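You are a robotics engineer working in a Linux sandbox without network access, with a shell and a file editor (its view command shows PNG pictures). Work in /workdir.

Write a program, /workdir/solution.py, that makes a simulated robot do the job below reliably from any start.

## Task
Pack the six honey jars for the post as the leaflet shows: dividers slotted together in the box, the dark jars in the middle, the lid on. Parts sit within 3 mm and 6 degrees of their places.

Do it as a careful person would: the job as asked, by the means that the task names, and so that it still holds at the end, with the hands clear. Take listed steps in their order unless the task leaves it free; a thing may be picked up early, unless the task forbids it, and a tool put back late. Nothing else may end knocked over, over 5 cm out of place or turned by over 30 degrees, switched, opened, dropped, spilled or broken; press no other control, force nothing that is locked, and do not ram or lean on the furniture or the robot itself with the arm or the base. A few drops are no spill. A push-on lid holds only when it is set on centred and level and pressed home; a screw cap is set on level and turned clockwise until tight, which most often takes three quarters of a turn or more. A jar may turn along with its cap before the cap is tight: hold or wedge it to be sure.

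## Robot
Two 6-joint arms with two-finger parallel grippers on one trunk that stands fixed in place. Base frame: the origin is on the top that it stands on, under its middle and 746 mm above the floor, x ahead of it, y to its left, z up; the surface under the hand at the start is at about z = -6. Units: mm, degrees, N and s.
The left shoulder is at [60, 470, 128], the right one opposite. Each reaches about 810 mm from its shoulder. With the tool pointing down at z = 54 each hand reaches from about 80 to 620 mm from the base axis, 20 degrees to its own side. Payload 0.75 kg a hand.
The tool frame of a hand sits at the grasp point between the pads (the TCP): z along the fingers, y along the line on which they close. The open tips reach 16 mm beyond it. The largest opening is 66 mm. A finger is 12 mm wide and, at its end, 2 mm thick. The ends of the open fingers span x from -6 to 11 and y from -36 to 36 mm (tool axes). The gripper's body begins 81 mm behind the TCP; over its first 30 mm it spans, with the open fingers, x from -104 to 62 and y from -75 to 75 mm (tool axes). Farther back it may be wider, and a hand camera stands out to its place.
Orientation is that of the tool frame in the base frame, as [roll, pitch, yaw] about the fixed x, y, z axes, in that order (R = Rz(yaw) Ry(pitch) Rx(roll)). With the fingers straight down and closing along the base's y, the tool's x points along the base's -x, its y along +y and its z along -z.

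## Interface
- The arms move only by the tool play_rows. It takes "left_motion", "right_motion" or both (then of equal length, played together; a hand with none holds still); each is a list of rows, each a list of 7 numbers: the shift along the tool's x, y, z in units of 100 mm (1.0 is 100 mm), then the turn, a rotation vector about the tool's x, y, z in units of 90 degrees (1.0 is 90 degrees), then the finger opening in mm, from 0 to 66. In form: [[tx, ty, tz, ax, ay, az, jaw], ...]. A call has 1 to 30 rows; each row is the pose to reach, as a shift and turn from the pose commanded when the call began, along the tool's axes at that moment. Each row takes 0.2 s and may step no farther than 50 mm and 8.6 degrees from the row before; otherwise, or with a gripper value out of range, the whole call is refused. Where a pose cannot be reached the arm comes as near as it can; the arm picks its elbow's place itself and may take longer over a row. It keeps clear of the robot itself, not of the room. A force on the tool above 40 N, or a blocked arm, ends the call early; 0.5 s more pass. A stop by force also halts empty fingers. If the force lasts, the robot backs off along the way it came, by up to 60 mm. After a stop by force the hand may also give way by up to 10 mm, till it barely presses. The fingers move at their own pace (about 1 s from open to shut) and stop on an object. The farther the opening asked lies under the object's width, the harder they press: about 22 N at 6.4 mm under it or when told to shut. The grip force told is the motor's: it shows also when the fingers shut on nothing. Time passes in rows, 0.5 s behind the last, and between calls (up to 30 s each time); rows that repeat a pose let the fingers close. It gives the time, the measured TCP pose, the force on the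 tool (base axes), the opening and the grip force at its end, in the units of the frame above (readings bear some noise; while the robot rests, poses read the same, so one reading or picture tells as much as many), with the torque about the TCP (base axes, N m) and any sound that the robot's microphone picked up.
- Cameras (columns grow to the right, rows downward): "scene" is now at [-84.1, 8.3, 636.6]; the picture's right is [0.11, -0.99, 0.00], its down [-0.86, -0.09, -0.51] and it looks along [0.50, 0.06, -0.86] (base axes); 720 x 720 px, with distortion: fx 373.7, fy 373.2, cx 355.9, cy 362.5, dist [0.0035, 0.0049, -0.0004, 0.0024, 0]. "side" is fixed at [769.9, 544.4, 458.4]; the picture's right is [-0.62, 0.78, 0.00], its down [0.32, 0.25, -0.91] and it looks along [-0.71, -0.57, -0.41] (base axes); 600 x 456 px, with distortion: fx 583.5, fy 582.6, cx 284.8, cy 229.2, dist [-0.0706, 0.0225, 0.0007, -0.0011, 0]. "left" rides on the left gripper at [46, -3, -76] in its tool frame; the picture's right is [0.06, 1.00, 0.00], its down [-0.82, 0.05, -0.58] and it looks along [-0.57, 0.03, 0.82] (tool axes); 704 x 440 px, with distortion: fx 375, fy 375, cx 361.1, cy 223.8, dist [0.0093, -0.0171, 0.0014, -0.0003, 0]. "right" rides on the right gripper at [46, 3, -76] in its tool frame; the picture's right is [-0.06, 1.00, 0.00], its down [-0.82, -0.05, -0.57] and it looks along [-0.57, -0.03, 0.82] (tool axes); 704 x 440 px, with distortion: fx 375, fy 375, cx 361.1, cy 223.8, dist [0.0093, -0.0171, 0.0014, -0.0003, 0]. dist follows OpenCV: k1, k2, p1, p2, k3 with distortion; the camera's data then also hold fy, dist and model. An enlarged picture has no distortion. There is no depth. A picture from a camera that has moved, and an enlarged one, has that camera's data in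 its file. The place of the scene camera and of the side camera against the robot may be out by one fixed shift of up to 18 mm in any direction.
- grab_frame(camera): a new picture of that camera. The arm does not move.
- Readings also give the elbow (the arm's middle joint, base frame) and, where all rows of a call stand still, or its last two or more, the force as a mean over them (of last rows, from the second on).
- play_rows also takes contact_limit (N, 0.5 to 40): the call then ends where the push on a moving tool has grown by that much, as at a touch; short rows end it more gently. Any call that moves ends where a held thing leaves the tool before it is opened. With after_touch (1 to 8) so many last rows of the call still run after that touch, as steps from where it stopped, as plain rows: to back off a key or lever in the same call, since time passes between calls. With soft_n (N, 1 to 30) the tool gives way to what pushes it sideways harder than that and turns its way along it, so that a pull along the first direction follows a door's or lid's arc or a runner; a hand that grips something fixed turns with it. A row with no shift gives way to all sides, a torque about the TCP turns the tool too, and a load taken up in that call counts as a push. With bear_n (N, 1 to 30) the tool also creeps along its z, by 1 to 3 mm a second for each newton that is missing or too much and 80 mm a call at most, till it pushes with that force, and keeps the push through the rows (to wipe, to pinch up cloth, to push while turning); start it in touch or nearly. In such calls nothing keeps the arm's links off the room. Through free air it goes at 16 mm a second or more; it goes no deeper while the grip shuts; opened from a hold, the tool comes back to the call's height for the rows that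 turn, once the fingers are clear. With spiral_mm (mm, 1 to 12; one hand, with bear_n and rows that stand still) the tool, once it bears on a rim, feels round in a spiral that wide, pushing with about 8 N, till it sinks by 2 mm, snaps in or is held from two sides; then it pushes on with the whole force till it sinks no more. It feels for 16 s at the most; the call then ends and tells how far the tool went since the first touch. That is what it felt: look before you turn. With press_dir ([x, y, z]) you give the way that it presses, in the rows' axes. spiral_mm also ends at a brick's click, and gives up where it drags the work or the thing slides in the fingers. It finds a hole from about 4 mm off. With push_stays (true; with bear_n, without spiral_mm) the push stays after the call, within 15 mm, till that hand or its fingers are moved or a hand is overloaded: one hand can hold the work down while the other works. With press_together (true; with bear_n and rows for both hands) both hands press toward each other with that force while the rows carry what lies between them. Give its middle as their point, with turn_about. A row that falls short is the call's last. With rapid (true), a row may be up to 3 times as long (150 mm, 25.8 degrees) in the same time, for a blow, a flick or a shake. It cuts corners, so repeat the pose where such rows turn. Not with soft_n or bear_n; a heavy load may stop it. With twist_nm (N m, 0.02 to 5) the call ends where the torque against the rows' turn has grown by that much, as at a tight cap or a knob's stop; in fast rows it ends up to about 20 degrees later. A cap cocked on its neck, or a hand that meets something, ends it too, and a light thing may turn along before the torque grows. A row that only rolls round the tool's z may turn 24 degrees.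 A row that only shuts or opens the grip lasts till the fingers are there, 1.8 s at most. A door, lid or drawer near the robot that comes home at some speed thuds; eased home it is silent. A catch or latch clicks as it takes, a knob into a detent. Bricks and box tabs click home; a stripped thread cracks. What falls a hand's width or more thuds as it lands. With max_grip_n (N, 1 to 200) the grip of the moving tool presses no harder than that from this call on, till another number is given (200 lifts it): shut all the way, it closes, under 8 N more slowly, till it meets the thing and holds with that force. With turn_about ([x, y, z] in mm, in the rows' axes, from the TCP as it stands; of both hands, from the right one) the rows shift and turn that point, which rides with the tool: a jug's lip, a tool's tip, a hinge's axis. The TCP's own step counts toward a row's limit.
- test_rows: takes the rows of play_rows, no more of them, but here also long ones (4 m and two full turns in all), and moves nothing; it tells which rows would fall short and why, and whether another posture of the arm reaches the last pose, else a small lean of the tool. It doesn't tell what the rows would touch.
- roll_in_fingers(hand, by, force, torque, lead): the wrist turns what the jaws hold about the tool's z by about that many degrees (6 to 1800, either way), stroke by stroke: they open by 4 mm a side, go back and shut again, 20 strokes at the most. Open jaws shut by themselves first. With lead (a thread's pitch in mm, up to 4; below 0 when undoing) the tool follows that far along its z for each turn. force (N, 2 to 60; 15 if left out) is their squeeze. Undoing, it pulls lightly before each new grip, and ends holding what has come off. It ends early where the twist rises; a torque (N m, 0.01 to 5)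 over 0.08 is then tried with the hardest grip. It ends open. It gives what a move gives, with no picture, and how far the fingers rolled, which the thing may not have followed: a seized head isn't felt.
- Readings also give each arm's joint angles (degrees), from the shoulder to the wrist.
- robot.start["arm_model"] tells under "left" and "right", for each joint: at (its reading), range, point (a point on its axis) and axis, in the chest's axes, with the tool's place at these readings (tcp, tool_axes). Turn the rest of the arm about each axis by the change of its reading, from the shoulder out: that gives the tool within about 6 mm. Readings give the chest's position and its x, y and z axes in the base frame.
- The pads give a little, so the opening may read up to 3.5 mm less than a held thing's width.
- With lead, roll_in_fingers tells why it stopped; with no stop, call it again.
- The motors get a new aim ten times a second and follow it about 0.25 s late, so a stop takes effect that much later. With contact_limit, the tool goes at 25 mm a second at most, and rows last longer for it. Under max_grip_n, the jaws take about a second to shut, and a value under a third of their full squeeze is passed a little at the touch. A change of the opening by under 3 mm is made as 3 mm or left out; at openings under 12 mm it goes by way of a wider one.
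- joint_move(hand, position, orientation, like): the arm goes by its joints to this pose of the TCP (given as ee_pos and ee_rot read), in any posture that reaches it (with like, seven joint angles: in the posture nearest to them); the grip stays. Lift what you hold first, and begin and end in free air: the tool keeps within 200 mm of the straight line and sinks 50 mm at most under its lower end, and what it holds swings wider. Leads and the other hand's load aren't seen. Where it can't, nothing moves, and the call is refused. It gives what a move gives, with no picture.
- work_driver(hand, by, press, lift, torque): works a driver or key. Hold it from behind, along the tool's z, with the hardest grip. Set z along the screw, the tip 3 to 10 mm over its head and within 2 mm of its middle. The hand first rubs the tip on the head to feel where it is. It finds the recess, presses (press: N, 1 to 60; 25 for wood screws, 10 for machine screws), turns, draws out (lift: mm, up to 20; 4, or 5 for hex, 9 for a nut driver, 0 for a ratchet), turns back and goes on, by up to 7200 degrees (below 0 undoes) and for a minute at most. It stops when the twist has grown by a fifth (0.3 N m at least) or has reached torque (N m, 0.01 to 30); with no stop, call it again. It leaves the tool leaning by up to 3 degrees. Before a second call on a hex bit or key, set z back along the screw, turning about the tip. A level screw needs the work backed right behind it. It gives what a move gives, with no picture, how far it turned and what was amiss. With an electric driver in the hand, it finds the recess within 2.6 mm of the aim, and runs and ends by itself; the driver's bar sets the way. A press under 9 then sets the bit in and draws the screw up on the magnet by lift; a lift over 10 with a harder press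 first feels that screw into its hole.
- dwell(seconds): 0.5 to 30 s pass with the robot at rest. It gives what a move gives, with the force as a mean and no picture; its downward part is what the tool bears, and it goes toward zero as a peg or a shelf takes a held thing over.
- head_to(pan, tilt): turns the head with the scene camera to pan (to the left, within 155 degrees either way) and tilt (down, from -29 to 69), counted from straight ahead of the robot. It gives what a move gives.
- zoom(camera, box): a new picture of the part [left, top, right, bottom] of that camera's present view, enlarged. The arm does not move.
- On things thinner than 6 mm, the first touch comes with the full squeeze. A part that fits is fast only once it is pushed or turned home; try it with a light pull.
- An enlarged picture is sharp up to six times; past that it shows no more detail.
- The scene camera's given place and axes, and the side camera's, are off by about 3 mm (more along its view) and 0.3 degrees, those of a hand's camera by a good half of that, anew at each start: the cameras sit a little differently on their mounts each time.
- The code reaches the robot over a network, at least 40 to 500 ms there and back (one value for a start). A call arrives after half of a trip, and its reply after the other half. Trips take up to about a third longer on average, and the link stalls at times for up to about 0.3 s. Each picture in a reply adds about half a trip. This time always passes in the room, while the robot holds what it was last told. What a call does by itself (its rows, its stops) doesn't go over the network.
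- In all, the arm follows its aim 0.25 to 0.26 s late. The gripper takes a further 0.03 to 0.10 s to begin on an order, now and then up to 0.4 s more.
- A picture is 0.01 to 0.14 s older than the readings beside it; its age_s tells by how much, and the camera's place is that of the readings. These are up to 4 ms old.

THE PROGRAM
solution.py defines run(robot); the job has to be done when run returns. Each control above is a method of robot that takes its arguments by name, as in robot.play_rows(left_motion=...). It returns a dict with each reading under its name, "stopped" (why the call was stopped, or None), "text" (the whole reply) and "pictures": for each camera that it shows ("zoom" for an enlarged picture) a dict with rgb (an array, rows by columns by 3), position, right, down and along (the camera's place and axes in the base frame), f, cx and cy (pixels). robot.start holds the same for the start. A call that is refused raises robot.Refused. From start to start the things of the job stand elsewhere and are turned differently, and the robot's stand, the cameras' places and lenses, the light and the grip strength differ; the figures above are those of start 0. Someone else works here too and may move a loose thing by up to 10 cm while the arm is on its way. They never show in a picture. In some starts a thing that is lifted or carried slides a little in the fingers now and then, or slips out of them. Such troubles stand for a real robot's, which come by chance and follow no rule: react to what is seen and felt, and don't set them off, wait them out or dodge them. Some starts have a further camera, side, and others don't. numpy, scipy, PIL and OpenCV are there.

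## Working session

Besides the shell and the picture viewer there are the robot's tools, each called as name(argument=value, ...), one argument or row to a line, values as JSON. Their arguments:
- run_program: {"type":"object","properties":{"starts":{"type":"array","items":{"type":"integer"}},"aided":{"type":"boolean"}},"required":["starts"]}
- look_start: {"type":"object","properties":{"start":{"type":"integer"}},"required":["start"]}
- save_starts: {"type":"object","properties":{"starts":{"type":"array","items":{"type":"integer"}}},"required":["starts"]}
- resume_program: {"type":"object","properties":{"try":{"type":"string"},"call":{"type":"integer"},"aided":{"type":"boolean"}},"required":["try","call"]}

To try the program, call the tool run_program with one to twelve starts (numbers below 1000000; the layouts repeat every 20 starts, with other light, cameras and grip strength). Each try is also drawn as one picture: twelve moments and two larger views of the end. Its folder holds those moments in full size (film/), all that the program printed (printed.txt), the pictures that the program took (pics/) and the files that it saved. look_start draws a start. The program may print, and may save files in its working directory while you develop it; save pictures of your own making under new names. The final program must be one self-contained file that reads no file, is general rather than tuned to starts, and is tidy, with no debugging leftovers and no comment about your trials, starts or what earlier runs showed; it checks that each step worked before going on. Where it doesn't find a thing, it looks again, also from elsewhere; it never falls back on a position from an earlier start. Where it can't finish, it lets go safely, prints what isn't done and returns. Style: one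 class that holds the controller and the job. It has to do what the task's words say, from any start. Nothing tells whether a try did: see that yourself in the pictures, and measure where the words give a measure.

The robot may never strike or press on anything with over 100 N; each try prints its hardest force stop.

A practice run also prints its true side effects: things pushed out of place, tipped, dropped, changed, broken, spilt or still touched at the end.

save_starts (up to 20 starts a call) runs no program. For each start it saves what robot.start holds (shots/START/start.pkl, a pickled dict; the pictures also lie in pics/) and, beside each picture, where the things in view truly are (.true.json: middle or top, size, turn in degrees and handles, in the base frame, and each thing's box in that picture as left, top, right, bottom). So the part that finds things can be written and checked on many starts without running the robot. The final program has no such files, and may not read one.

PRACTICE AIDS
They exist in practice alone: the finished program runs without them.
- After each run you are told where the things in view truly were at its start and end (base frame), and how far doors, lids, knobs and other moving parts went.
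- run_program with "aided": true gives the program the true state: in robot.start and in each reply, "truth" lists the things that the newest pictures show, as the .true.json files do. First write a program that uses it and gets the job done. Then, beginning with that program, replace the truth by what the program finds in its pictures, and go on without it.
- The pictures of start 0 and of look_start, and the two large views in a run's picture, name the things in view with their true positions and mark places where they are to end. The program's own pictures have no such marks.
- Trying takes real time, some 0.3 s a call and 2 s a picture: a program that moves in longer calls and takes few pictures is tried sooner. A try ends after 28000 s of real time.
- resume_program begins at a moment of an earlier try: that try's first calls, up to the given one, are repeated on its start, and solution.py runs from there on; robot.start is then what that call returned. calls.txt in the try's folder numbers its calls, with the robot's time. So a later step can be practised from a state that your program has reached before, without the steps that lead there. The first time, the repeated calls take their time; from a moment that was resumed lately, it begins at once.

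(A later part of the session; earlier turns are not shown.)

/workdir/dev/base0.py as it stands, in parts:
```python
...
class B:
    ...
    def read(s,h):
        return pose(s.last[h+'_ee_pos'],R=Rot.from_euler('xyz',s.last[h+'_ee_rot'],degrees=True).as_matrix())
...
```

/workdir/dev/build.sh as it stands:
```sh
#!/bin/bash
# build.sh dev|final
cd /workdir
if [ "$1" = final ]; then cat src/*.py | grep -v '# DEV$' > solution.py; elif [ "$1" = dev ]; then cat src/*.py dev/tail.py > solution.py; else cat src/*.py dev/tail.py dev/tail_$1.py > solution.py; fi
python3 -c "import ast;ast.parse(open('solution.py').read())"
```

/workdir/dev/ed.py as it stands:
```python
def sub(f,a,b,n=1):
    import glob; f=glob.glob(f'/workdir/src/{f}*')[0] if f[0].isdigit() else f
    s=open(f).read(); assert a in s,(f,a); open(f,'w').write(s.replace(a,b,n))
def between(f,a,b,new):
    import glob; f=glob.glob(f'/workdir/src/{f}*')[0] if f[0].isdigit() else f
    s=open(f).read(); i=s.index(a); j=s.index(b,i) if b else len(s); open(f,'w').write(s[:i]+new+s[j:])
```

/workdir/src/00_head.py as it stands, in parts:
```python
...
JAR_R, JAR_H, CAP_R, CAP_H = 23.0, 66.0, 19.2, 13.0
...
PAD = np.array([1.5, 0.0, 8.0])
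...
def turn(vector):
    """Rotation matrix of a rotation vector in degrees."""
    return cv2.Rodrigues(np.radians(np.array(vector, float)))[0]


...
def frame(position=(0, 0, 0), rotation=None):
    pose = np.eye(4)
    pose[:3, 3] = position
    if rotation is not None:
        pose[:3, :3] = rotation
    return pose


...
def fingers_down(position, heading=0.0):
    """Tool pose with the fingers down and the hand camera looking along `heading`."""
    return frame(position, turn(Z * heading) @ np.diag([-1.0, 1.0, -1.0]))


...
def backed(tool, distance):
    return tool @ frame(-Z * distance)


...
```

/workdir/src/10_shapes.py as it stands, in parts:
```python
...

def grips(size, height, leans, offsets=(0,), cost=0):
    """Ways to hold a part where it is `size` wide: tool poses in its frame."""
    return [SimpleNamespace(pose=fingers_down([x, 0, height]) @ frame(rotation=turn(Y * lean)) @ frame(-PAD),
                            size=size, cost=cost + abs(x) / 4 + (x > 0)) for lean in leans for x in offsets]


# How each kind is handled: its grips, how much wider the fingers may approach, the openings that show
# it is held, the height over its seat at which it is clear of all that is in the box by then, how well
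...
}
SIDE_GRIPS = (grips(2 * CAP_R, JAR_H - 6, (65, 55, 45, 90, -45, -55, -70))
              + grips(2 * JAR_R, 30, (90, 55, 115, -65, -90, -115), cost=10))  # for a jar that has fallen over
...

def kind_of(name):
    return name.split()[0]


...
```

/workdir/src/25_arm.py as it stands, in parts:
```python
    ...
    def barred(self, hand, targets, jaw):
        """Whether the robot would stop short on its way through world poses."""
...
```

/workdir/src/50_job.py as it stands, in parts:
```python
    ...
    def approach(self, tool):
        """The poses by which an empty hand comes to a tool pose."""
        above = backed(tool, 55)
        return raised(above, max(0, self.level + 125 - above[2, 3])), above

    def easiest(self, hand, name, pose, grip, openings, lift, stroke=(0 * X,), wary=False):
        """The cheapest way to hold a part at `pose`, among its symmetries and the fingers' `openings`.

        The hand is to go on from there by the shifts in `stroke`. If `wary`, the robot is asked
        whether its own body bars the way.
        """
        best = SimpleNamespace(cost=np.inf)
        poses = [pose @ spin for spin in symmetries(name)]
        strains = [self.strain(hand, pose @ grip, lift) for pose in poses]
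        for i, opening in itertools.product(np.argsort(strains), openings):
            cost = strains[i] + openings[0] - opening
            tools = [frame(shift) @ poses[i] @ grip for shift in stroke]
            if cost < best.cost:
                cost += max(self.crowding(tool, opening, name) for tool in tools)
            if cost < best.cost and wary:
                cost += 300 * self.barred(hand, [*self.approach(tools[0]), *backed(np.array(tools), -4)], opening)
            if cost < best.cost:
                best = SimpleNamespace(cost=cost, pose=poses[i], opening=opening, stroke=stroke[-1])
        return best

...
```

```bash
cd /workdir; python3 - <<'E'
exec(open('dev/ed.py').read())
between('10','def grips(','# How each kind','''def grips(size, height, leans, offsets=(0,), rolls=(0,), cost=0):
    """Ways to hold a part where it is `size` wide: tool poses in its frame."""
    return [SimpleNamespace(size=size, cost=cost + abs(x) / 4 + (x > 0), pose=fingers_down([x, 0, height])
                            @ frame(rotation=turn(Y * lean) @ turn(Z * roll)) @ frame(-PAD))
            for lean, x, roll in itertools.product(leans, offsets, rolls)]


''')
between('10','SIDE_GRIPS =','def kind_of','''
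# For a jar that has fallen over: further grips, and where the fingers start to push it by so much along its axis.
SIDE_GRIPS = (grips(2 * CAP_R, JAR_H - 6, (65, 55, 45, 90, -45, -55, -70))
              + grips(2 * JAR_R, 30, (90, 55, 115, -65, -90, -115), cost=10))
PUSHES = {70: grips(0, -20, (-90, -115), (-15,), (0, -70, 70)),
          -70: grips(0, JAR_H + 20, (90, 65), (15,), (0, -70, 70))}


''')
sub('50','''                cost += 300 * self.barred(hand, [*self.approach(tools[0]), *backed(np.array(tools), -4)], opening)
''','''                cost += 300 * self.barred(hand, [*self.approach(tools[0]), *backed(tools[:2], -3)], opening)
''')
E
dev/build.sh dev; sed -n 243,262p src/10_shapes.py
```

```text
    "lid": SimpleNamespace(grips=grips(FIN_T, FIN_TOP - 12, LEANS), gaps=(18,), widths=(1.5, 9), clearance=60,
                           tolerance=(0.6, 0.6, 2.0, 0.6, 0.6, 0.4), play=(1, 1, 0.5, 0.2, 0.2, 1), seated=2.5),
}

# For a jar that has fallen over: further grips, and where the fingers start to push it by so much along its axis.
SIDE_GRIPS = (grips(2 * CAP_R, JAR_H - 6, (65, 55, 45, 90, -45, -55, -70))
              + grips(2 * JAR_R, 30, (90, 55, 115, -65, -90, -115), cost=10))
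PUSHES = {70: grips(0, -20, (-90, -115), (-15,), (0, -70, 70)),
          -70: grips(0, JAR_H + 20, (90, 65), (15,), (0, -70, 70))}


def kind_of(name):
    return name.split()[0]


def symmetries(name):
    return spun(frame(), 15 if kind_of(name) in JARS else 180)
```

resume_program(
  try="024_start261",
  call=339,
)

```text
start 261: the program ran to its end; ended at 878 s after 843 calls; force stops 0; side effects: none; picture: runs/030_start261/film.png
truly, at the start (base frame, mm): honey gift box middle [264.0, -32.0, 14.0], turned 144.0 degrees; long card divider middle [270.0, 198.0, 20.0], turned -91.0 degrees; short card divider middle [170.0, 199.0, 20.0], turned -91.0 degrees; short card divider middle [220.0, 199.0, 20.0], turned -91.0 degrees; green box lid middle [358.0, 197.0, 41.0], turned -91.0 degrees; light honey jar middle [272.0, -209.0, 35.0], turned 96.0 degrees; light honey jar middle [212.0, -305.0, 35.0], turned -149.0 degrees; light honey jar middle [353.0, -201.0, 35.0], turned 96.0 degrees; light honey jar middle [280.0, -291.0, 35.0], turned 96.0 degrees; dark honey jar middle [194.0, -193.0, 35.0], turned 130.0 degrees; dark honey jar middle [372.0, -308.0, 35.0], turned -93.0 degrees; honey pack leaflet middle [549.0, -6.0, 127.0], turned -93.0 degrees; jar board middle [276.0, -250.0, -2.0], turned -84.0 degrees; divider board middle [275.0, 198.0, 4.0], turned -91.0 degrees; small orange t-shirt middle [499.0, -470.0, 26.0], its own corners (two of the hem, then the upper outer ends) [[578.0, -468.0, -5.0], [506.0, -474.0, -5.0], [454.0, -370.0, -5.0], [551.0, -549.0, -5.0]], the middle of its top edge [416.0, -444.0, -1.0], 20% lying open
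truly, at the end (base frame, mm): honey gift box middle [265.0, -31.0, 14.0], turned 144.0 degrees; long card divider middle [266.0, -31.0, 16.0], turned -36.0 degrees; short card divider middle [244.0, -15.0, 16.0], turned -126.0 degrees; short card divider middle [287.0, -46.0, 16.0], turned -126.0 degrees; green box lid middle [265.0, -33.0, 56.0], turned -36.0 degrees; light honey jar middle [323.0, -40.0, 31.0], turned -84.0 degrees; light honey jar middle [292.0, -84.0, 31.0], turned -107.0 degrees; light honey jar middle [238.0, 20.0, 31.0], turned 150.0 degrees; light honey jar middle [209.0, -21.0, 31.0], turned 151.0 degrees; dark honey jar middle [280.0, -11.0, 31.0], turned 140.0 degrees; dark honey jar middle [251.0, -53.0, 31.0], turned -54.0 degrees; jar board middle [276.0, -250.0, -2.0], turned -84.0 degrees; divider board middle [273.0, 199.0, 4.0], turned -91.0 degrees; small orange t-shirt middle [499.0, -470.0, 26.0], its own corners (two of the hem, then the upper outer ends) [[578.0, -468.0, -5.0], [506.0, -474.0, -5.0], [454.0, -370.0, -5.0], [551.0, -549.0, -5.0]], the middle of its top edge [416.0, -444.0, -1.0], 20% lying open
Setback: the right hand falls short
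The jars are packed and the lid is on.
real 502 cpu 62
```

```bash
cd /workdir; grep "plan\|PRINT\|!!" runs/030_start261/log.txt | cut -c1-220; grep -c "test.*every" runs/030_start261/log.txt; grep "test.*every" runs/030_start261/log.txt | tr '\n' ' ' | sed 's/every row is in reach//g;s/_motion//g'; cat dev/tail_drop.py
```

```text
[7 473] plan light jar 4 131.27 73.69 7.58 right set down 58.40 45.00 [ 6.72 0. 64.6 ] [104.68 15.5 125.78 -85.61 29.78 123.36] [ 84.76 24.03 101.79 6.98 98.74 7.95]
[9 484] plan light jar 4 131.34 21.64 4.70 right set down 66.00 115.00 [ 6.62 0. 25.26] [81.12 42.95 67.11 16.67 92.33 25.15] [ 67.65 3.62 133.69 32.45 56.77 53.18]
[13] !! None {'right hand out of reach, approached as far as the arm can': "row 1 (row 1: the arm would meet the robot's body; short by 10.0 mm and 2.0 degrees)"}
PRINT Setback: the right hand falls short
[360 503] plan light jar 4 191.47 72.84 13.62 left set down 66.00 115.00 [-7.88 0. 27.98] [ 77. 27.72 95.31 35.81 56.98 -61.37] [ 73.91 3.42 132.52 29.57 55.24 -125.62]
[734 606] plan light jar 4 199.15 5.02 20.38 left push 20 115.00 [-22.47 1.41 -22.92] [ 71.88 23.63 100.43 35.01 57.42 3.26] [78.51 31.41 87.16 33.87 58.68 12.31]
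[747 731] plan light jar 4 81.45 10.29 21.16 right set down 58.40 55.00 [-5.69 0. 65.82] [111.39 11.15 127.82 -52.25 39.9 -68.92] [ 54.59 13.49 127.33 46.99 82.18 -144.4 ]
[772 781] plan light jar 4 0.39 0.07 0.32 right insert 58.40 0.00 [ 1.5 0. 68. ] [ 86.64 -8.09 132.99 3.8 55.93 1.33] [ 56.95 33.08 73. 3.95 74.43 -22.67]
[806 828] plan lid on top 4.21 2.17 2.04 left insert 24.00 10.00 [ 0.09 0. 73.14] [ 39.64 10.39 107.77 8.52 54.71 -56.89] [70.72 34.46 66.32 -6.9 69.99 35.35]
PRINT The jars are packed and the lid is on.
49
[51] test ['left'] 14  [56] test ['left'] 13  [110] test ['right'] 13  [161] test ['left'] 14  [166] test ['left'] 13  [220] test ['right'] 13  [242] test ['left'] 13  [243] test ['left'] 13  [244] test ['left'] 13  [245] test ['left'] 13  [246] test ['left'] 13  [251] test ['left'] 13  [252] test ['left'] 13  [253] test ['left'] 13  [254] test ['left'] 13  [255] test ['left'] 13  [256] test ['right'] 20  [265] test ['right'] 16  [274] test ['right'] 14  [275] test ['right'] 14  [280] test ['right'] 14  [283] test ['right'] 17  [284] test ['right'] 18  [285] test ['right'] 15  [324] test ['right'] 13  [325] test ['right'] 13  [336] test ['right'] 13  [337] test ['right'] 13  [338] test ['right'] 13  [339] test ['right'] 14  [348] test ['right'] 15  [360] test ['right'] 17  [619] test ['left'] 12  [624] test ['left'] 12  [633] test ['left'] 9  [634] test ['left'] 13  [635] test ['right'] 20  [644] test ['right'] 16  [653] test ['right'] 14  [654] test ['right'] 14  [659] test ['right'] 14  [698] test ['right'] 13  [699] test ['right'] 13  [710] test ['right'] 13  [711] test ['right'] 13  [712] test ['right'] 13  [713] test ['right'] 14  [722] test ['right'] 15  [734] test ['right'] 17  
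_carry = HoneyPacker.carry
def _dropcarry(self, hand, name, seat, height):
    if not hasattr(self, '_rng'):
        self._rng = np.random.default_rng(int(abs(self.robot.start['left_ee_pos'][0]) * 1000 + self.robot.start['pictures']['scene']['f'] * 100))
        self._todo = set(self._rng.choice(list(PLACES)[3:], 3, replace=False))
    if name not in self._todo or tilt_of(self.world(name)) > 10:
        return _carry(self, hand, name, seat, height)
    self._todo.discard(name)
    start, end = raised(self.pose[hand], max(20, 88 - self.underside(name))), self.tool_for(name, seat, height)
    self.move(hand, raised(self.pose[hand], 20), pace=8, free_air=False)
    t = self._rng.uniform(-0.15, 0.9)
    if t < 0: self.move(hand, raised(start, t * 200))
    else:
        g = gap_between(start, end) * t
        self.move(hand, start, frame(start[:3, 3] + g[:3] * [1, 1, 0], turn(g[3:]) @ start[:3, :3]))
    self.set_jaw(hand, self.width(hand) + 8); self.set_jaw(hand, 0)
    raise RuntimeError(f"TEST {name} {t:.1f}")
HoneyPacker.carry = _dropcarry
```

```bash
cd /workdir; cat src/*.py > dev/old/v17.py; dev/build.sh drop
```

```text
(no output)
```

run_program(
  starts=[60,63,66,67,69,75,76,78],
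  aided=true,
)

```text
start 60: the program ran to its end; ended at 526 s after 471 calls; force stops 0; side effects: none; picture: runs/031_start60/film.png
truly, at the start (base frame, mm): honey gift box middle [169.0, 65.0, 20.0], turned 94.0 degrees; long card divider middle [264.0, 277.0, 26.0], turned -91.0 degrees; short card divider middle [164.0, 278.0, 26.0], turned -91.0 degrees; short card divider middle [214.0, 278.0, 26.0], turned -91.0 degrees; green box lid middle [352.0, 276.0, 46.0], turned -91.0 degrees; light honey jar middle [237.0, -133.0, 41.0], turned 89.0 degrees; light honey jar middle [154.0, -214.0, 41.0], turned 89.0 degrees; light honey jar middle [319.0, -134.0, 41.0], turned 89.0 degrees; light honey jar middle [236.0, -215.0, 41.0], turned 89.0 degrees; dark honey jar middle [155.0, -132.0, 41.0], turned 89.0 degrees; dark honey jar middle [304.0, -247.0, 41.0], turned 46.0 degrees; honey pack leaflet middle [518.0, 30.0, 132.0], turned -93.0 degrees; jar board middle [236.0, -174.0, 4.0], turned -91.0 degrees; divider board middle [269.0, 277.0, 10.0], turned -91.0 degrees; small orange t-shirt middle [464.0, -401.0, 34.0], its own corners (two of the hem, then the upper outer ends) [[454.0, -444.0, 1.0], [437.0, -393.0, 1.0], [461.0, -285.0, 1.0], [519.0, -444.0, 1.0]], the middle of its top edge [466.0, -371.0, 56.0], 18% lying open
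truly, at the end (base frame, mm): honey gift box middle [168.0, 68.0, 20.0], turned 94.0 degrees; long card divider middle [168.0, 68.0, 22.0], turned -86.0 degrees; short card divider middle [167.0, 93.0, 22.0], turned 4.0 degrees; short card divider middle [170.0, 42.0, 22.0], turned 3.0 degrees; green box lid middle [168.0, 67.0, 62.0], turned -86.0 degrees; light honey jar middle [147.0, 14.0, 37.0], turned 109.0 degrees; light honey jar middle [197.0, 19.0, 37.0], turned 16.0 degrees; light honey jar middle [139.0, 116.0, 37.0], turned 154.0 degrees; light honey jar middle [189.0, 119.0, 37.0], turned 47.0 degrees; dark honey jar middle [143.0, 65.0, 37.0], turned 93.0 degrees; dark honey jar middle [193.0, 68.0, 37.0], turned 49.0 degrees; divider board middle [268.0, 278.0, 10.0], turned -91.0 degrees; small orange t-shirt middle [464.0, -401.0, 34.0], its own corners (two of the hem, then the upper outer ends) [[454.0, -444.0, 1.0], [437.0, -393.0, 1.0], [461.0, -285.0, 1.0], [519.0, -444.0, 1.0]], the middle of its top edge [466.0, -371.0, 56.0], 18% lying open; jar board middle [236.0, -174.0, 4.0], turned -91.0 degrees
Setback: TEST light jar 2 0.1
Setback: TEST light jar 4 0.6
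Setback: TEST lid on top 0.1
The jars are packed and the lid is on.
real 727 cpu 65

start 63: the program ran to its end; ended at 623 s after 507 calls; force stops 0; side effects: none; picture: runs/031_start63/film.png
truly, at the start (base frame, mm): honey gift box middle [168.0, 11.0, 12.0], turned -72.0 degrees; long card divider middle [169.0, 250.0, 18.0], turned -94.0 degrees; short card divider middle [69.0, 257.0, 18.0], turned -94.0 degrees; short card divider middle [119.0, 253.0, 18.0], turned -94.0 degrees; green box lid middle [256.0, 243.0, 39.0], turned -94.0 degrees; light honey jar middle [184.0, -144.0, 33.0], turned 91.0 degrees; light honey jar middle [103.0, -227.0, 33.0], turned 91.0 degrees; light honey jar middle [266.0, -143.0, 33.0], turned 91.0 degrees; light honey jar middle [185.0, -226.0, 33.0], turned 91.0 degrees; dark honey jar middle [102.0, -145.0, 33.0], turned 91.0 degrees; dark honey jar middle [256.0, -232.0, 33.0], turned -16.0 degrees; honey pack leaflet middle [452.0, 32.0, 125.0], turned -89.0 degrees; small orange t-shirt middle [435.0, -377.0, 24.0], its own corners (two of the hem, then the upper outer ends) [[356.0, -383.0, -6.0], [428.0, -373.0, -7.0], [485.0, -475.0, -7.0], [379.0, -301.0, -7.0]], the middle of its top edge [519.0, -399.0, -3.0], 21% lying open; jar board middle [184.0, -185.0, -4.0], turned -89.0 degrees; divider board middle [174.0, 249.0, 2.0], turned -94.0 degrees
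truly, at the end (base frame, mm): honey gift box middle [168.0, 12.0, 12.0], turned -71.0 degrees; long card divider middle [167.0, 12.0, 14.0], turned -71.0 degrees; short card divider middle [159.0, 37.0, 14.0], turned 19.0 degrees; short card divider middle [176.0, -12.0, 14.0], turned 19.0 degrees; green box lid middle [167.0, 10.0, 55.0], turned -71.0 degrees; light honey jar middle [160.0, -44.0, 29.0], turned 94.0 degrees; light honey jar middle [209.0, -29.0, 29.0], turned 99.0 degrees; light honey jar middle [126.0, 53.0, 29.0], turned 111.0 degrees; light honey jar middle [174.0, 69.0, 29.0], turned 122.0 degrees; dark honey jar middle [143.0, 3.0, 29.0], turned 94.0 degrees; dark honey jar middle [191.0, 20.0, 29.0], turned 40.0 degrees; small orange t-shirt middle [435.0, -377.0, 24.0], its own corners (two of the hem, then the upper outer ends) [[356.0, -383.0, -6.0], [428.0, -373.0, -7.0], [485.0, -475.0, -7.0], [379.0, -301.0, -7.0]], the middle of its top edge [519.0, -399.0, -3.0], 21% lying open; divider board middle [173.0, 249.0, 2.0], turned -94.0 degrees; jar board middle [184.0, -185.0, -4.0], turned -89.0 degrees; honey pack leaflet middle [452.0, 32.0, 125.0], turned -89.0 degrees
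truly, parts that move: new brown carton left bottom flap turns from 90 (shut) to 0 (open) degrees: 0 at the start, 0 to 0 on the way, 0 at the end
Setback: TEST dark jar 1 0.6
Setback: TEST light jar 2 0.3
Setback: TEST light jar 4 0.7
The jars are packed and the lid is on.
real 843 cpu 86

start 66: the program ran to its end; ended at 709 s after 573 calls; force stops 0; side effects: none; picture: runs/031_start66/film.png
truly, at the start (base frame, mm): honey gift box middle [171.0, 37.0, 12.0], turned -85.0 degrees; long card divider middle [221.0, 248.0, 18.0], turned -93.0 degrees; short card divider middle [121.0, 252.0, 18.0], turned -93.0 degrees; short card divider middle [171.0, 250.0, 18.0], turned -93.0 degrees; green box lid middle [309.0, 243.0, 39.0], turned -93.0 degrees; light honey jar middle [250.0, -152.0, 33.0], turned 84.0 degrees; light honey jar middle [160.0, -225.0, 33.0], turned 84.0 degrees; light honey jar middle [331.0, -160.0, 33.0], turned 84.0 degrees; light honey jar middle [241.0, -233.0, 33.0], turned 84.0 degrees; dark honey jar middle [180.0, -130.0, 33.0], turned -78.0 degrees; dark honey jar middle [309.0, -338.0, 15.0], turned -5.0 degrees; honey pack leaflet middle [500.0, 1.0, 125.0], turned -91.0 degrees; jar board middle [245.0, -193.0, -4.0], turned -96.0 degrees; divider board middle [226.0, 247.0, 2.0], turned -93.0 degrees; small orange t-shirt middle [472.0, -395.0, 27.0], its own corners (two of the hem, then the upper outer ends) [[480.0, -352.0, -7.0], [499.0, -402.0, -6.0], [481.0, -511.0, -7.0], [415.0, -355.0, -7.0]], the middle of its top edge [472.0, -425.0, 48.0], 18% lying open
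truly, at the end (base frame, mm): honey gift box middle [170.0, 39.0, 12.0], turned -85.0 degrees; long card divider middle [170.0, 39.0, 14.0], turned -85.0 degrees; short card divider middle [168.0, 65.0, 14.0], turned 5.0 degrees; short card divider middle [173.0, 14.0, 14.0], turned 5.0 degrees; green box lid middle [170.0, 40.0, 54.0], turned -85.0 degrees; light honey jar middle [150.0, -15.0, 29.0], turned 106.0 degrees; light honey jar middle [201.0, -10.0, 29.0], turned -112.0 degrees; light honey jar middle [140.0, 88.0, 29.0], turned 122.0 degrees; light honey jar middle [190.0, 93.0, 29.0], turned 91.0 degrees; dark honey jar middle [195.0, 40.0, 29.0], turned 138.0 degrees; dark honey jar middle [145.0, 36.0, 29.0], turned -6.0 degrees; divider board middle [226.0, 247.0, 2.0], turned -93.0 degrees; jar board middle [245.0, -193.0, -4.0], turned -96.0 degrees; small orange t-shirt middle [472.0, -395.0, 27.0], its own corners (two of the hem, then the upper outer ends) [[480.0, -352.0, -7.0], [499.0, -402.0, -6.0], [481.0, -511.0, -7.0], [415.0, -355.0, -7.0]], the middle of its top edge [472.0, -425.0, 48.0], 18% lying open
Setback: TEST dark jar 1 0.3
Setback: TEST light jar 2 0.4
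Setback: TEST lid on top 0.4
The jars are packed and the lid is on.
real 943 cpu 121

start 67: the program ran to its end; ended at 652 s after 546 calls; force stops 0; side effects: none; picture: runs/031_start67/film.png
truly, at the start (base frame, mm): honey gift box middle [298.0, -58.0, 11.0], turned 88.0 degrees; long card divider middle [297.0, 207.0, 17.0], turned -83.0 degrees; short card divider middle [197.0, 195.0, 17.0], turned -83.0 degrees; short card divider middle [247.0, 201.0, 17.0], turned -83.0 degrees; green box lid middle [384.0, 218.0, 37.0], turned -83.0 degrees; light honey jar middle [319.0, -218.0, 32.0], turned 92.0 degrees; light honey jar middle [239.0, -303.0, 32.0], turned 92.0 degrees; light honey jar middle [401.0, -215.0, 32.0], turned 92.0 degrees; light honey jar middle [321.0, -300.0, 32.0], turned 92.0 degrees; dark honey jar middle [237.0, -221.0, 32.0], turned 92.0 degrees; dark honey jar middle [413.0, -324.0, 32.0], turned -19.0 degrees; honey pack leaflet middle [571.0, -29.0, 123.0], turned -90.0 degrees; jar board middle [320.0, -259.0, -5.0], turned -88.0 degrees; divider board middle [302.0, 208.0, 1.0], turned -83.0 degrees; small orange t-shirt middle [538.0, -449.0, 22.0], its own corners (two of the hem, then the upper outer ends) [[617.0, -446.0, -8.0], [545.0, -453.0, -8.0], [490.0, -351.0, -8.0], [592.0, -527.0, -8.0]], the middle of its top edge [454.0, -426.0, -5.0], 20% lying open
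truly, at the end (base frame, mm): honey gift box middle [298.0, -57.0, 10.0], turned 89.0 degrees; long card divider middle [299.0, -57.0, 12.0], turned 89.0 degrees; short card divider middle [300.0, -30.0, 12.0], turned -1.0 degrees; short card divider middle [298.0, -82.0, 12.0], turned 179.0 degrees; green box lid middle [299.0, -57.0, 53.0], turned -91.0 degrees; light honey jar middle [325.0, -5.0, 27.0], turned 92.0 degrees; light honey jar middle [272.0, -107.0, 27.0], turned 106.0 degrees; light honey jar middle [323.0, -108.0, 27.0], turned -52.0 degrees; light honey jar middle [274.0, -3.0, 27.0], turned 136.0 degrees; dark honey jar middle [272.0, -55.0, 27.0], turned 91.0 degrees; dark honey jar middle [324.0, -57.0, 27.0], turned -5.0 degrees; jar board middle [320.0, -259.0, -5.0], turned -88.0 degrees; divider board middle [302.0, 208.0, 1.0], turned -83.0 degrees; small orange t-shirt middle [538.0, -449.0, 22.0], its own corners (two of the hem, then the upper outer ends) [[617.0, -446.0, -8.0], [545.0, -453.0, -8.0], [490.0, -351.0, -8.0], [592.0, -527.0, -8.0]], the middle of its top edge [454.0, -426.0, -5.0], 20% lying open
Setback: TEST light jar 2 0.5
Setback: the right hand cannot reach [ 460. -128.  118.]
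Setback: TEST light jar 4 0.6
Setback: TEST lid on top 0.2
The jars are packed and the lid is on.
real 830 cpu 71

start 69: the program ran to its end; ended at 828 s after 593 calls; force stops 0; side effects: none; picture: runs/031_start69/film.png
truly, at the start (base frame, mm): honey gift box middle [132.0, 12.0, 15.0], turned 95.0 degrees; long card divider middle [202.0, 234.0, 21.0], turned -93.0 degrees; short card divider middle [103.0, 239.0, 21.0], turned -93.0 degrees; short card divider middle [152.0, 236.0, 21.0], turned -93.0 degrees; green box lid middle [290.0, 230.0, 41.0], turned -93.0 degrees; light honey jar middle [216.0, -193.0, 36.0], turned 90.0 degrees; light honey jar middle [144.0, -285.0, 36.0], turned -91.0 degrees; light honey jar middle [298.0, -193.0, 36.0], turned 90.0 degrees; light honey jar middle [216.0, -275.0, 36.0], turned 90.0 degrees; dark honey jar middle [132.0, -170.0, 36.0], turned 153.0 degrees; dark honey jar middle [278.0, -293.0, 36.0], turned 179.0 degrees; honey pack leaflet middle [478.0, -12.0, 128.0], turned -93.0 degrees; jar board middle [216.0, -234.0, -1.0], turned -90.0 degrees; small orange t-shirt middle [428.0, -417.0, 29.0], its own corners (two of the hem, then the upper outer ends) [[438.0, -374.0, -4.0], [455.0, -425.0, -3.0], [432.0, -533.0, -4.0], [373.0, -375.0, -4.0]], the middle of its top edge [427.0, -447.0, 51.0], 18% lying open; divider board middle [207.0, 234.0, 5.0], turned -93.0 degrees
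truly, at the end (base frame, mm): honey gift box middle [132.0, 17.0, 15.0], turned 96.0 degrees; long card divider middle [132.0, 17.0, 17.0], turned -84.0 degrees; short card divider middle [128.0, 43.0, 17.0], turned 6.0 degrees; short card divider middle [135.0, -9.0, 17.0], turned 6.0 degrees; green box lid middle [131.0, 16.0, 57.0], turned -84.0 degrees; light honey jar middle [152.0, 71.0, 32.0], turned 79.0 degrees; light honey jar middle [111.0, -37.0, 32.0], turned -161.0 degrees; light honey jar middle [162.0, -32.0, 32.0], turned 96.0 degrees; light honey jar middle [101.0, 65.0, 32.0], turned 126.0 degrees; dark honey jar middle [156.0, 20.0, 32.0], turned 105.0 degrees; dark honey jar middle [106.0, 15.0, 32.0], turned -162.0 degrees; small orange t-shirt middle [428.0, -417.0, 29.0], its own corners (two of the hem, then the upper outer ends) [[438.0, -374.0, -4.0], [455.0, -425.0, -3.0], [432.0, -533.0, -4.0], [373.0, -375.0, -4.0]], the middle of its top edge [427.0, -447.0, 51.0], 18% lying open; divider board middle [207.0, 234.0, 5.0], turned -93.0 degrees; jar board middle [216.0, -234.0, -1.0], turned -90.0 degrees
Setback: TEST dark jar 2 0.1
Setback: TEST light jar 2 0.0
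Setback: TEST light jar 3 0.5
Setback: stopped in row 4 (right hand): the held thing left the tool; the commanded pose is now the measured one
The jars are packed and the lid is on.
real 1017 cpu 96

start 75: the program ran to its end; ended at 737 s after 638 calls; force stops 0; side effects: none; picture: runs/031_start75/film.png
truly, at the start (base frame, mm): honey gift box middle [133.0, -39.0, 18.0], turned 85.0 degrees; long card divider middle [146.0, 184.0, 24.0], turned -84.0 degrees; short card divider middle [47.0, 174.0, 24.0], turned -84.0 degrees; short card divider middle [97.0, 179.0, 24.0], turned -84.0 degrees; green box lid middle [234.0, 193.0, 44.0], turned -84.0 degrees; light honey jar middle [179.0, -190.0, 39.0], turned 93.0 degrees; light honey jar middle [100.0, -276.0, 39.0], turned 93.0 degrees; light honey jar middle [261.0, -187.0, 39.0], turned 93.0 degrees; light honey jar middle [182.0, -272.0, 39.0], turned 93.0 degrees; dark honey jar middle [97.0, -194.0, 39.0], turned 93.0 degrees; dark honey jar middle [271.0, -308.0, 39.0], turned 34.0 degrees; jar board middle [180.0, -231.0, 2.0], turned -87.0 degrees; small orange t-shirt middle [432.0, -435.0, 29.0], its own corners (two of the hem, then the upper outer ends) [[510.0, -426.0, -1.0], [439.0, -438.0, -1.0], [378.0, -339.0, -1.0], [490.0, -509.0, -1.0]], the middle of its top edge [347.0, -416.0, 3.0], 20% lying open; honey pack leaflet middle [441.0, -28.0, 130.0], turned -86.0 degrees; divider board middle [151.0, 184.0, 8.0], turned -84.0 degrees
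truly, at the end (base frame, mm): honey gift box middle [130.0, -40.0, 18.0], turned 83.0 degrees; long card divider middle [130.0, -39.0, 20.0], turned -97.0 degrees; short card divider middle [133.0, -13.0, 20.0], turned -7.0 degrees; short card divider middle [127.0, -65.0, 20.0], turned -7.0 degrees; green box lid middle [130.0, -41.0, 60.0], turned -97.0 degrees; light honey jar middle [162.0, 9.0, 35.0], turned 71.0 degrees; light honey jar middle [100.0, -88.0, 35.0], turned 117.0 degrees; light honey jar middle [148.0, -96.0, 35.0], turned 171.0 degrees; light honey jar middle [111.0, 16.0, 35.0], turned 71.0 degrees; dark honey jar middle [105.0, -37.0, 35.0], turned 101.0 degrees; dark honey jar middle [154.0, -40.0, 35.0], turned 101.0 degrees; small orange t-shirt middle [432.0, -435.0, 29.0], its own corners (two of the hem, then the upper outer ends) [[510.0, -426.0, -1.0], [439.0, -438.0, -1.0], [378.0, -339.0, -1.0], [490.0, -509.0, -1.0]], the middle of its top edge [347.0, -416.0, 3.0], 20% lying open; jar board middle [180.0, -231.0, 2.0], turned -87.0 degrees; divider board middle [151.0, 184.0, 8.0], turned -84.0 degrees; honey pack leaflet middle [441.0, -28.0, 130.0], turned -86.0 degrees
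Setback: TEST dark jar 1 0.2
Setback: TEST dark jar 2 0.4
Setback: the left hand falls short
Setback: TEST light jar 1 0.2
Setback: the left hand falls short
Setback: the light jar 4 does not go down to its seat
Setback: the light jar 4 does not go down to its seat
The jars are packed and the lid is on.
real 1067 cpu 102

start 76: the program ran to its end; ended at 663 s after 535 calls; force stops 0; side effects: none; picture: runs/031_start76/film.png
truly, at the start (base frame, mm): honey gift box middle [147.0, -28.0, 17.0], turned -104.0 degrees; long card divider middle [193.0, 234.0, 23.0], turned -89.0 degrees; short card divider middle [93.0, 231.0, 23.0], turned -89.0 degrees; short card divider middle [143.0, 232.0, 23.0], turned -89.0 degrees; green box lid middle [281.0, 236.0, 44.0], turned -89.0 degrees; light honey jar middle [215.0, -199.0, 38.0], turned 89.0 degrees; light honey jar middle [132.0, -280.0, 38.0], turned 89.0 degrees; light honey jar middle [297.0, -200.0, 38.0], turned 89.0 degrees; light honey jar middle [214.0, -281.0, 38.0], turned 89.0 degrees; dark honey jar middle [133.0, -198.0, 38.0], turned 89.0 degrees; dark honey jar middle [304.0, -313.0, 38.0], turned -7.0 degrees; honey pack leaflet middle [473.0, -22.0, 130.0], turned -93.0 degrees; jar board middle [214.0, -240.0, 1.0], turned -91.0 degrees; divider board middle [198.0, 234.0, 7.0], turned -89.0 degrees; small orange t-shirt middle [435.0, -446.0, 32.0], its own corners (two of the hem, then the upper outer ends) [[427.0, -489.0, -2.0], [408.0, -439.0, -1.0], [428.0, -330.0, -2.0], [491.0, -487.0, -2.0]], the middle of its top edge [436.0, -416.0, 53.0], 18% lying open
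truly, at the end (base frame, mm): honey gift box middle [148.0, -26.0, 17.0], turned -104.0 degrees; long card divider middle [148.0, -26.0, 19.0], turned -104.0 degrees; short card divider middle [155.0, -1.0, 19.0], turned -15.0 degrees; short card divider middle [141.0, -51.0, 19.0], turned -14.0 degrees; green box lid middle [148.0, -26.0, 60.0], turned -105.0 degrees; light honey jar middle [110.0, -70.0, 34.0], turned 121.0 degrees; light honey jar middle [186.0, 17.0, 34.0], turned 119.0 degrees; light honey jar middle [136.0, 32.0, 34.0], turned 135.0 degrees; light honey jar middle [160.0, -82.0, 34.0], turned 71.0 degrees; dark honey jar middle [123.0, -21.0, 34.0], turned 45.0 degrees; dark honey jar middle [173.0, -33.0, 34.0], turned 28.0 degrees; jar board middle [214.0, -240.0, 1.0], turned -91.0 degrees; small orange t-shirt middle [435.0, -446.0, 32.0], its own corners (two of the hem, then the upper outer ends) [[427.0, -489.0, -2.0], [408.0, -439.0, -1.0], [428.0, -330.0, -2.0], [491.0, -487.0, -2.0]], the middle of its top edge [436.0, -416.0, 53.0], 18% lying open; divider board middle [197.0, 234.0, 7.0], turned -89.0 degrees; honey pack leaflet middle [473.0, -22.0, 130.0], turned -93.0 degrees
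Setback: TEST dark jar 1 0.3
Setback: TEST light jar 2 0.8
Setback: the light jar is no longer where it was seen
Setback: stopped in row 6 (right hand): the held thing left the tool; the commanded pose is now the measured one
Setback: TEST lid on top 0.6
The jars are packed and the lid is on.
real 872 cpu 77

start 78: the program ran to its end; ended at 1069 s after 900 calls; force stops 0; side effects: none; picture: runs/031_start78/film.png
truly, at the start (base frame, mm): honey gift box middle [197.0, 27.0, 16.0], turned 77.0 degrees; long card divider middle [239.0, 254.0, 22.0], turned -91.0 degrees; short card divider middle [139.0, 257.0, 22.0], turned -91.0 degrees; short card divider middle [189.0, 256.0, 22.0], turned -91.0 degrees; green box lid middle [327.0, 252.0, 42.0], turned -91.0 degrees; light honey jar middle [240.0, -145.0, 37.0], turned 81.0 degrees; light honey jar middle [146.0, -213.0, 37.0], turned 81.0 degrees; light honey jar middle [321.0, -158.0, 37.0], turned 81.0 degrees; light honey jar middle [227.0, -226.0, 37.0], turned 81.0 degrees; dark honey jar middle [173.0, -117.0, 37.0], turned -145.0 degrees; dark honey jar middle [300.0, -268.0, 37.0], turned 68.0 degrees; jar board middle [234.0, -186.0, 0.0], turned -99.0 degrees; honey pack leaflet middle [503.0, 13.0, 129.0], turned -91.0 degrees; divider board middle [244.0, 254.0, 6.0], turned -91.0 degrees; small orange t-shirt middle [464.0, -393.0, 30.0], its own corners (two of the hem, then the upper outer ends) [[472.0, -350.0, -3.0], [490.0, -400.0, -2.0], [471.0, -509.0, -3.0], [407.0, -352.0, -3.0]], the middle of its top edge [463.0, -423.0, 52.0], 18% lying open
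truly, at the end (base frame, mm): honey gift box middle [198.0, 31.0, 16.0], turned 77.0 degrees; long card divider middle [198.0, 31.0, 18.0], turned -102.0 degrees; short card divider middle [203.0, 57.0, 18.0], turned -13.0 degrees; short card divider middle [193.0, 6.0, 18.0], turned -13.0 degrees; green box lid middle [267.0, 157.0, 76.0], turned -94.0 degrees; light honey jar middle [162.0, -14.0, 33.0], turned 99.0 degrees; light honey jar middle [235.0, 76.0, 33.0], turned 65.0 degrees; light honey jar middle [184.0, 87.0, 33.0], turned 112.0 degrees; light honey jar middle [212.0, -25.0, 33.0], turned -135.0 degrees; dark honey jar middle [174.0, 36.0, 33.0], turned -143.0 degrees; dark honey jar middle [225.0, 24.0, 33.0], turned 132.0 degrees; divider board middle [244.0, 254.0, 6.0], turned -91.0 degrees; small orange t-shirt middle [464.0, -393.0, 30.0], its own corners (two of the hem, then the upper outer ends) [[472.0, -350.0, -3.0], [490.0, -400.0, -2.0], [471.0, -509.0, -3.0], [407.0, -352.0, -3.0]], the middle of its top edge [463.0, -423.0, 52.0], 18% lying open; jar board middle [234.0, -186.0, 0.0], turned -99.0 degrees
Setback: TEST dark jar 1 0.0
Setback: TEST light jar 2 0.5
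Setback: TEST lid on top 0.4
Setback: no light jar is to be seen
Setback: no light jar is to be seen
Setback: the light jar is no longer where it was seen
Setback: no light jar is to be seen
Setback: no light jar is to be seen
Setback: the light jar is no longer where it was seen
Not done: light jar 2, lid on top
real 1320 cpu 187
```

```bash
cd /workdir; grep -n "plan\|PRINT\|!!\|=====" runs/031_start75/log.txt | cut -c1-230 | sed -n 10,60p; echo; awk '/TEST lid/{n++} n>=1' runs/031_start78/log.txt | grep -v "truth\|candidate\|joints" | head -60 | cut -c1-150
```

```text
343:[126 159] plan dark jar 1 8.68 0.08 8.60 right insert 58.40 0.00 [ 1.5 0. 68. ] [ 37.25 -9.67 131.88 1. 56.2 4.83] [83.93 20.49 93.32 0.94 64.74 72.3 ]
353:[135] !! None {'heard': 'thud'}
354:PRINT Setback: TEST dark jar 1 0.2
397:[145 183] ===== dark jar 1
403:[150 183] plan dark jar 1 6.88 1.91 4.97 right insert 58.40 10.00 [ 0.09 0. 68.14] [ 80.13 -12.81 134.98 6.3 47.66 -30.16] [ 81.38 15.66 101.1 7.4 53.7 -38.27]
471:[186 224] ===== dark jar 2
472:[186 224] plan dark jar 2 0.45 0.04 0.41 right insert 58.40 0.00 [ 1.5 0. 68. ] [ 48.28 -7.27 129.34 1.17 56.5 0.79] [77.12 21.17 91.59 0.99 65.83 35.49]
484:PRINT Setback: TEST dark jar 2 0.4
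542:[207 251] ===== dark jar 2
577:[241 251] plan dark jar 2 69.94 10.35 9.59 left set down 58.40 55.00 [ 7.41 0. 63.36] [ 59.29 44.71 65.7 43.67 61.28 -87.99] [120.89 33.45 89.64 -5.97 109.16 -11.42]
586:[250] !! None {'left hand out of reach, approached as far as the arm can': "row 14 (row 14: the arm would meet the robot's body; short by 22.0 mm and 5.0 degrees)"}
587:PRINT Setback: the left hand falls short
615:[260 299] ===== dark jar 2
683:[294 338] ===== light jar 1
684:[294 338] plan light jar 1 6.91 0.10 6.81 right insert 58.40 0.00 [ 1.5 0. 68. ] [ 54.3 4.99 115.08 1.36 58.35 6.64] [83.99 30.33 76.42 1.05 71.91 43.01]
694:PRINT Setback: TEST light jar 1 0.2
738:[312 365] ===== light jar 1
743:[316 365] plan light jar 1 9.58 2.77 6.80 right insert 58.40 0.00 [ 1.5 0. 68. ] [ 58.87 -15.61 137.66 0.95 56.59 -3.57] [83.95 30.28 76.61 1.06 71.73 42.96]
823:[356 412] ===== light jar 2
824:[356 412] plan light jar 2 0.55 0.13 0.43 right insert 58.40 0.00 [ 1.5 0. 68. ] [ 67.32 -2.29 124.02 0.8 57. 5.06] [77.94 30.75 75.71 0.98 72.2 37.1 ]
901:[392 454] ===== light jar 3
902:[392 454] plan light jar 3 8.92 7.78 1.15 right insert 58.40 0.00 [ 1.5 0. 68. ] [ 79.54 -22.23 142.65 0.85 58.63 2.23] [ 84.38 11.96 105.73 0.94 60.99 -16.41]
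979:[426 494] ===== light jar 4
980:[426 494] plan light jar 4 90.06 30.48 9.58 left set down 47.40 55.00 [ 7.41 0. 63.36] [ 57.84 34.2 90.09 62.44 48.06 -56.85] [121.61 32.09 92.21 -5.4 108.18 -10.56]
991:[435] !! None {'left hand out of reach, approached as far as the arm can': "row 18 (row 18: the arm would meet the robot's body; short by 24.0 mm and 8.0 degrees)"}
992:PRINT Setback: the left hand falls short
1029:[443 524] ===== light jar 4
1141:PRINT Setback: the light jar 4 does not go down to its seat
1182:[501 585] ===== light jar 4
1284:PRINT Setback: the light jar 4 does not go down to its seat
1321:[560 648] ===== light jar 4
1427:[605 696] ===== lid on top
1428:[605 696] plan lid on top 6.49 0.32 6.17 left insert 24.00 0.00 [ 1.5 0. 73. ] [ 56.47 0.52 118.88 5. 59.08 -27.08] [ 81.16 33.17 65.79 4.52 79.44 -14.5 ]
1476:PRINT The jars are packed and the lid is on.

PRINT Setback: TEST lid on top 0.4
[448 607] fit#330 s:lilo0=0.23/26 lid loose 0[ 0.7 2.5 1.2 0.4 -0.7 -1.7]
[448 607] fit#331 s:lilo0=0.15/19 lid loose 0[ 7.7 1. -6.1 0.2 0. 1.7]
[449 607] fit#332 s:lilo0=0.04/5 lid loose 0[ 3.5 -0.8 1.1 0. -0.2 -0.3]
[450 607] fit#333 s:lilo0=0.09/13 lid loose 0[ 1.2 -6.4 2.6 0. 0.3 -2.8]
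[451 607] fit#334 s:lilo0=0.28/29 lid loose 0[-0.6 0.9 1.1 -0.4 0.2 -0.3]
[452 607] fit#335 s:lilo0=0.16/18 lid loose 0[ 1.9 -6.7 4.2 0. -0.1 -1.7]
[453 607] fit#336 s:lilo0=0.10/12 lid loose 0[-3.3 -4.6 4. -0.4 1. -0.1]
[453 607] fit#337 s:lilo0=0.10/10 lid loose 0[ 1.2 -3.9 -0.3 -0.4 -0. -6.8]
[453 607] fit#338 s:lilo0=0.26/32 lid loose 0[ 5.2 -2.3 -5.4 1. 6.7 -1.1]
[453 607] fit#339 s:lilo0=0.21/29 lid loose 0[-6.2 5.7 7. 0.5 4. 1.7]
[453 607] fit#340 s:lilo0=1.00/144 lid loose 0[ 5.5 -4.4 -4.6 6.2 6.1 7.5]
[453 607] fit#341 s:lilo0=1.00/144 lid loose 0[ 0. -0. -0. -0. -0. 0.]
[453 607] fit#342 s:lilo0=1.00/144 lid loose 0[ 0. -0. -0. -0. -0. 0.]
[454 607] fit#343 s:bo=0.87/117 box[ 0. 0. 0. -0. 0. 0.]
[454 607] fit#344 s:lilo0=0.90/69 light loose 0[ 0.4 -0.2 -0.4 -0.5 -0.3 0. ]
[454 607] in box light jar 4 light [ 0.42 -0.23 -0.41 -0.48 -0.35 0. ] 1.51
[454 607] fit#345 s:lija4=0.91/70 light jar 4[ 0.1 0.4 -0. -0. -0. -0. ]
[454 607] fit#346 s:lilo0=0.89/73 light loose 0[ 0.3 -0.9 0.1 -1. -0.3 -0. ]
[454 607] in box light jar 3 light [ 0.28 -0.9 0.06 -1.03 -0.29 -0. ] 2.02
[454 607] fit#347 s:lija3=0.86/70 light jar 3[ 0.1 -0. -0. -0. -0. -0. ]
[454 607] fit#348 s:lilo0=0.90/61 light loose 0[-0.6 -0.2 2.4 -0.8 -0.7 -0. ]
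[454 607] in box light jar 1 light [-0.57 -0.17 2.44 -0.77 -0.65 -0. ] 1.90
[454 607] fit#349 s:lija1=0.92/61 light jar 1[-0.5 -0.3 0. -0. -0. 0. ]
[454 607] fit#350 s:dalo0=0.83/62 dark loose 0[-0.6 -1.7 1.2 -0.5 -0.6 0. ]
[454 607] fit#351 s:dalo0=0.83/62 dark loose 0[ 0.3 -0.3 0.7 -0.7 -0.6 -0. ]
[454 607] in box dark jar 2 dark [-0.64 -1.72 1.16 -0.52 -0.59 0. ] 1.64
[454 607] fit#352 s:daja2=0.83/62 dark jar 2[-0.9 -1.7 0.1 0. -0. 0. ]
[454 607] fit#353 s:dalo0=0.85/66 dark loose 0[ 0. -1.8 -1.1 -0.5 -0.7 0. ]
[454 607] fit#354 s:dalo0=0.86/68 dark loose 0[ 0.4 -0.8 -0.7 -0.6 -0.4 0. ]
[454 607] in box dark jar 1 dark [-0.26 -1.84 -0.69 -0.6 -0.47 0. ] 1.67
[454 607] fit#355 s:daja1=0.78/61 dark jar 1[-0.7 -1. 0. -0. -0. -0. ]
[454 607] fit#356 s:lilo0=0.37/19 light loose 0[-4.4 10.6 0.4 17.4 1.5 -0. ]
[454 607] fit#357 s:lilo0=0.37/19 light loose 0[-0.5 0.1 0.1 0.1 0.2 -0. ]
[454 607] fit#358 s:lilo0=0.37/19 light loose 0[-0. -0. 0. 0. 0. 0.]
[454 607] fit#359 s:lilo0=0.16/13 light loose 0[ 4.9 5.3 -1.3 11.2 -3.8 -0.1]
[454 607] fit#360 s:lilo0=0.26/22 light loose 0[-7.2 -1.1 -4.4 -3.6 12.9 0.1]
[454 607] fit#361 s:lilo0=0.16/13 light loose 0[ 4.4 -1.1 -3.8 -3.2 -1.3 -0. ]
[454 607] fit#362 s:lilo0=0.23/18 light loose 0[ -3.2 8.5 2.6 8.5 -11.3 0. ]
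[454 607] fit#363 s:lilo0=0.19/18 light loose 0[ 8.9 -5.7 -1. 1.4 2.2 0. ]
[454 607] fit#364 s:lilo0=0.15/8 light loose 0[10.1 -1.5 0.6 1.7 -3.9 0.1]
[454 607] fit#365 s:lilo0=0.35/28 light loose 0[-12.4 5.8 0.1 1. -4.5 0. ]
[454 607] fit#366 s:lilo0=0.35/28 light loose 0[-6. 2. 0.1 0. 0.2 -0. ]
[454 607] fit#367 s:lilo0=0.34/27 light loose 0[-7.3 2.5 -0. -0. -0.1 0. ]
[454 607] fit#368 s:lilo0=0.26/16 light loose 0[ 3.5 2.1 -1.8 5.9 3.3 0.1]
[454 607] fit#369 s:lilo0=0.29/23 light loose 0[-9.5 -2.9 -2.2 -1.2 16. 0.1]
[454 607] fit#370 s:lilo0=0.31/30 light loose 0[-28.1 -5.9 -9.1 0.5 2. -0. ]
[454 607] fit#371 s:lilo0=0.43/40 light loose 0[ 2. -5.6 -4.9 -6.3 -11.9 0. ]
[454 607] fit#372 s:lilo0=0.48/45 light loose 0[ 6.8 3.1 -0.1 1. -0.6 0. ]
[454 607] fit#373 s:lilo0=0.35/29 light loose 0[-14.7 -4.8 -4.9 -6.2 4.6 -0. ]
[454 607] fit#374 s:lilo0=0.36/30 light loose 0[-9.6 -4.7 -3.7 4.4 -0.6 0. ]
[454 607] fit#375 s:lilo0=0.35/29 light loose 0[ 1.8 0. 0.2 -0.4 -0.4 0. ]
[454 607] fit#376 s:lilo0=0.23/22 light loose 0[14.5 6.7 7.2 3.8 -1.8 -0. ]
[454 607] fit#377 s:lilo0=0.36/34 light loose 0[-18. -8.2 -12.1 -0.7 -6.1 -0. ]
[454 607] fit#378 s:lilo0=0.41/33 light loose 0[ 0.6 -0.4 -0.4 0.9 -0.7 0. ]
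[454 607] fit#379 s:lilo0=0.36/29 light loose 0[-5.4 -0.8 -0.7 1.1 -1.6 0. ]
[454 607] fit#380 s:lilo0=0.27/22 light loose 0[ 15.3 2.9 3.2 2.4 -13.9 0. ]
[454 607] fit#381 s:lilo0=0.34/28 light loose 0[ 5. -6.3 -0.3 -13.3 4.5 0.4]
[454 607] fit#382 s:lilo0=0.32/28 light loose 0[ 5. 2. 4.3 -2.4 1.8 0. ]
[454 607] fit#383 s:lilo0=0.40/35 light loose 0[-1.2 4.7 -0. 4.5 1.5 -0. ]
```

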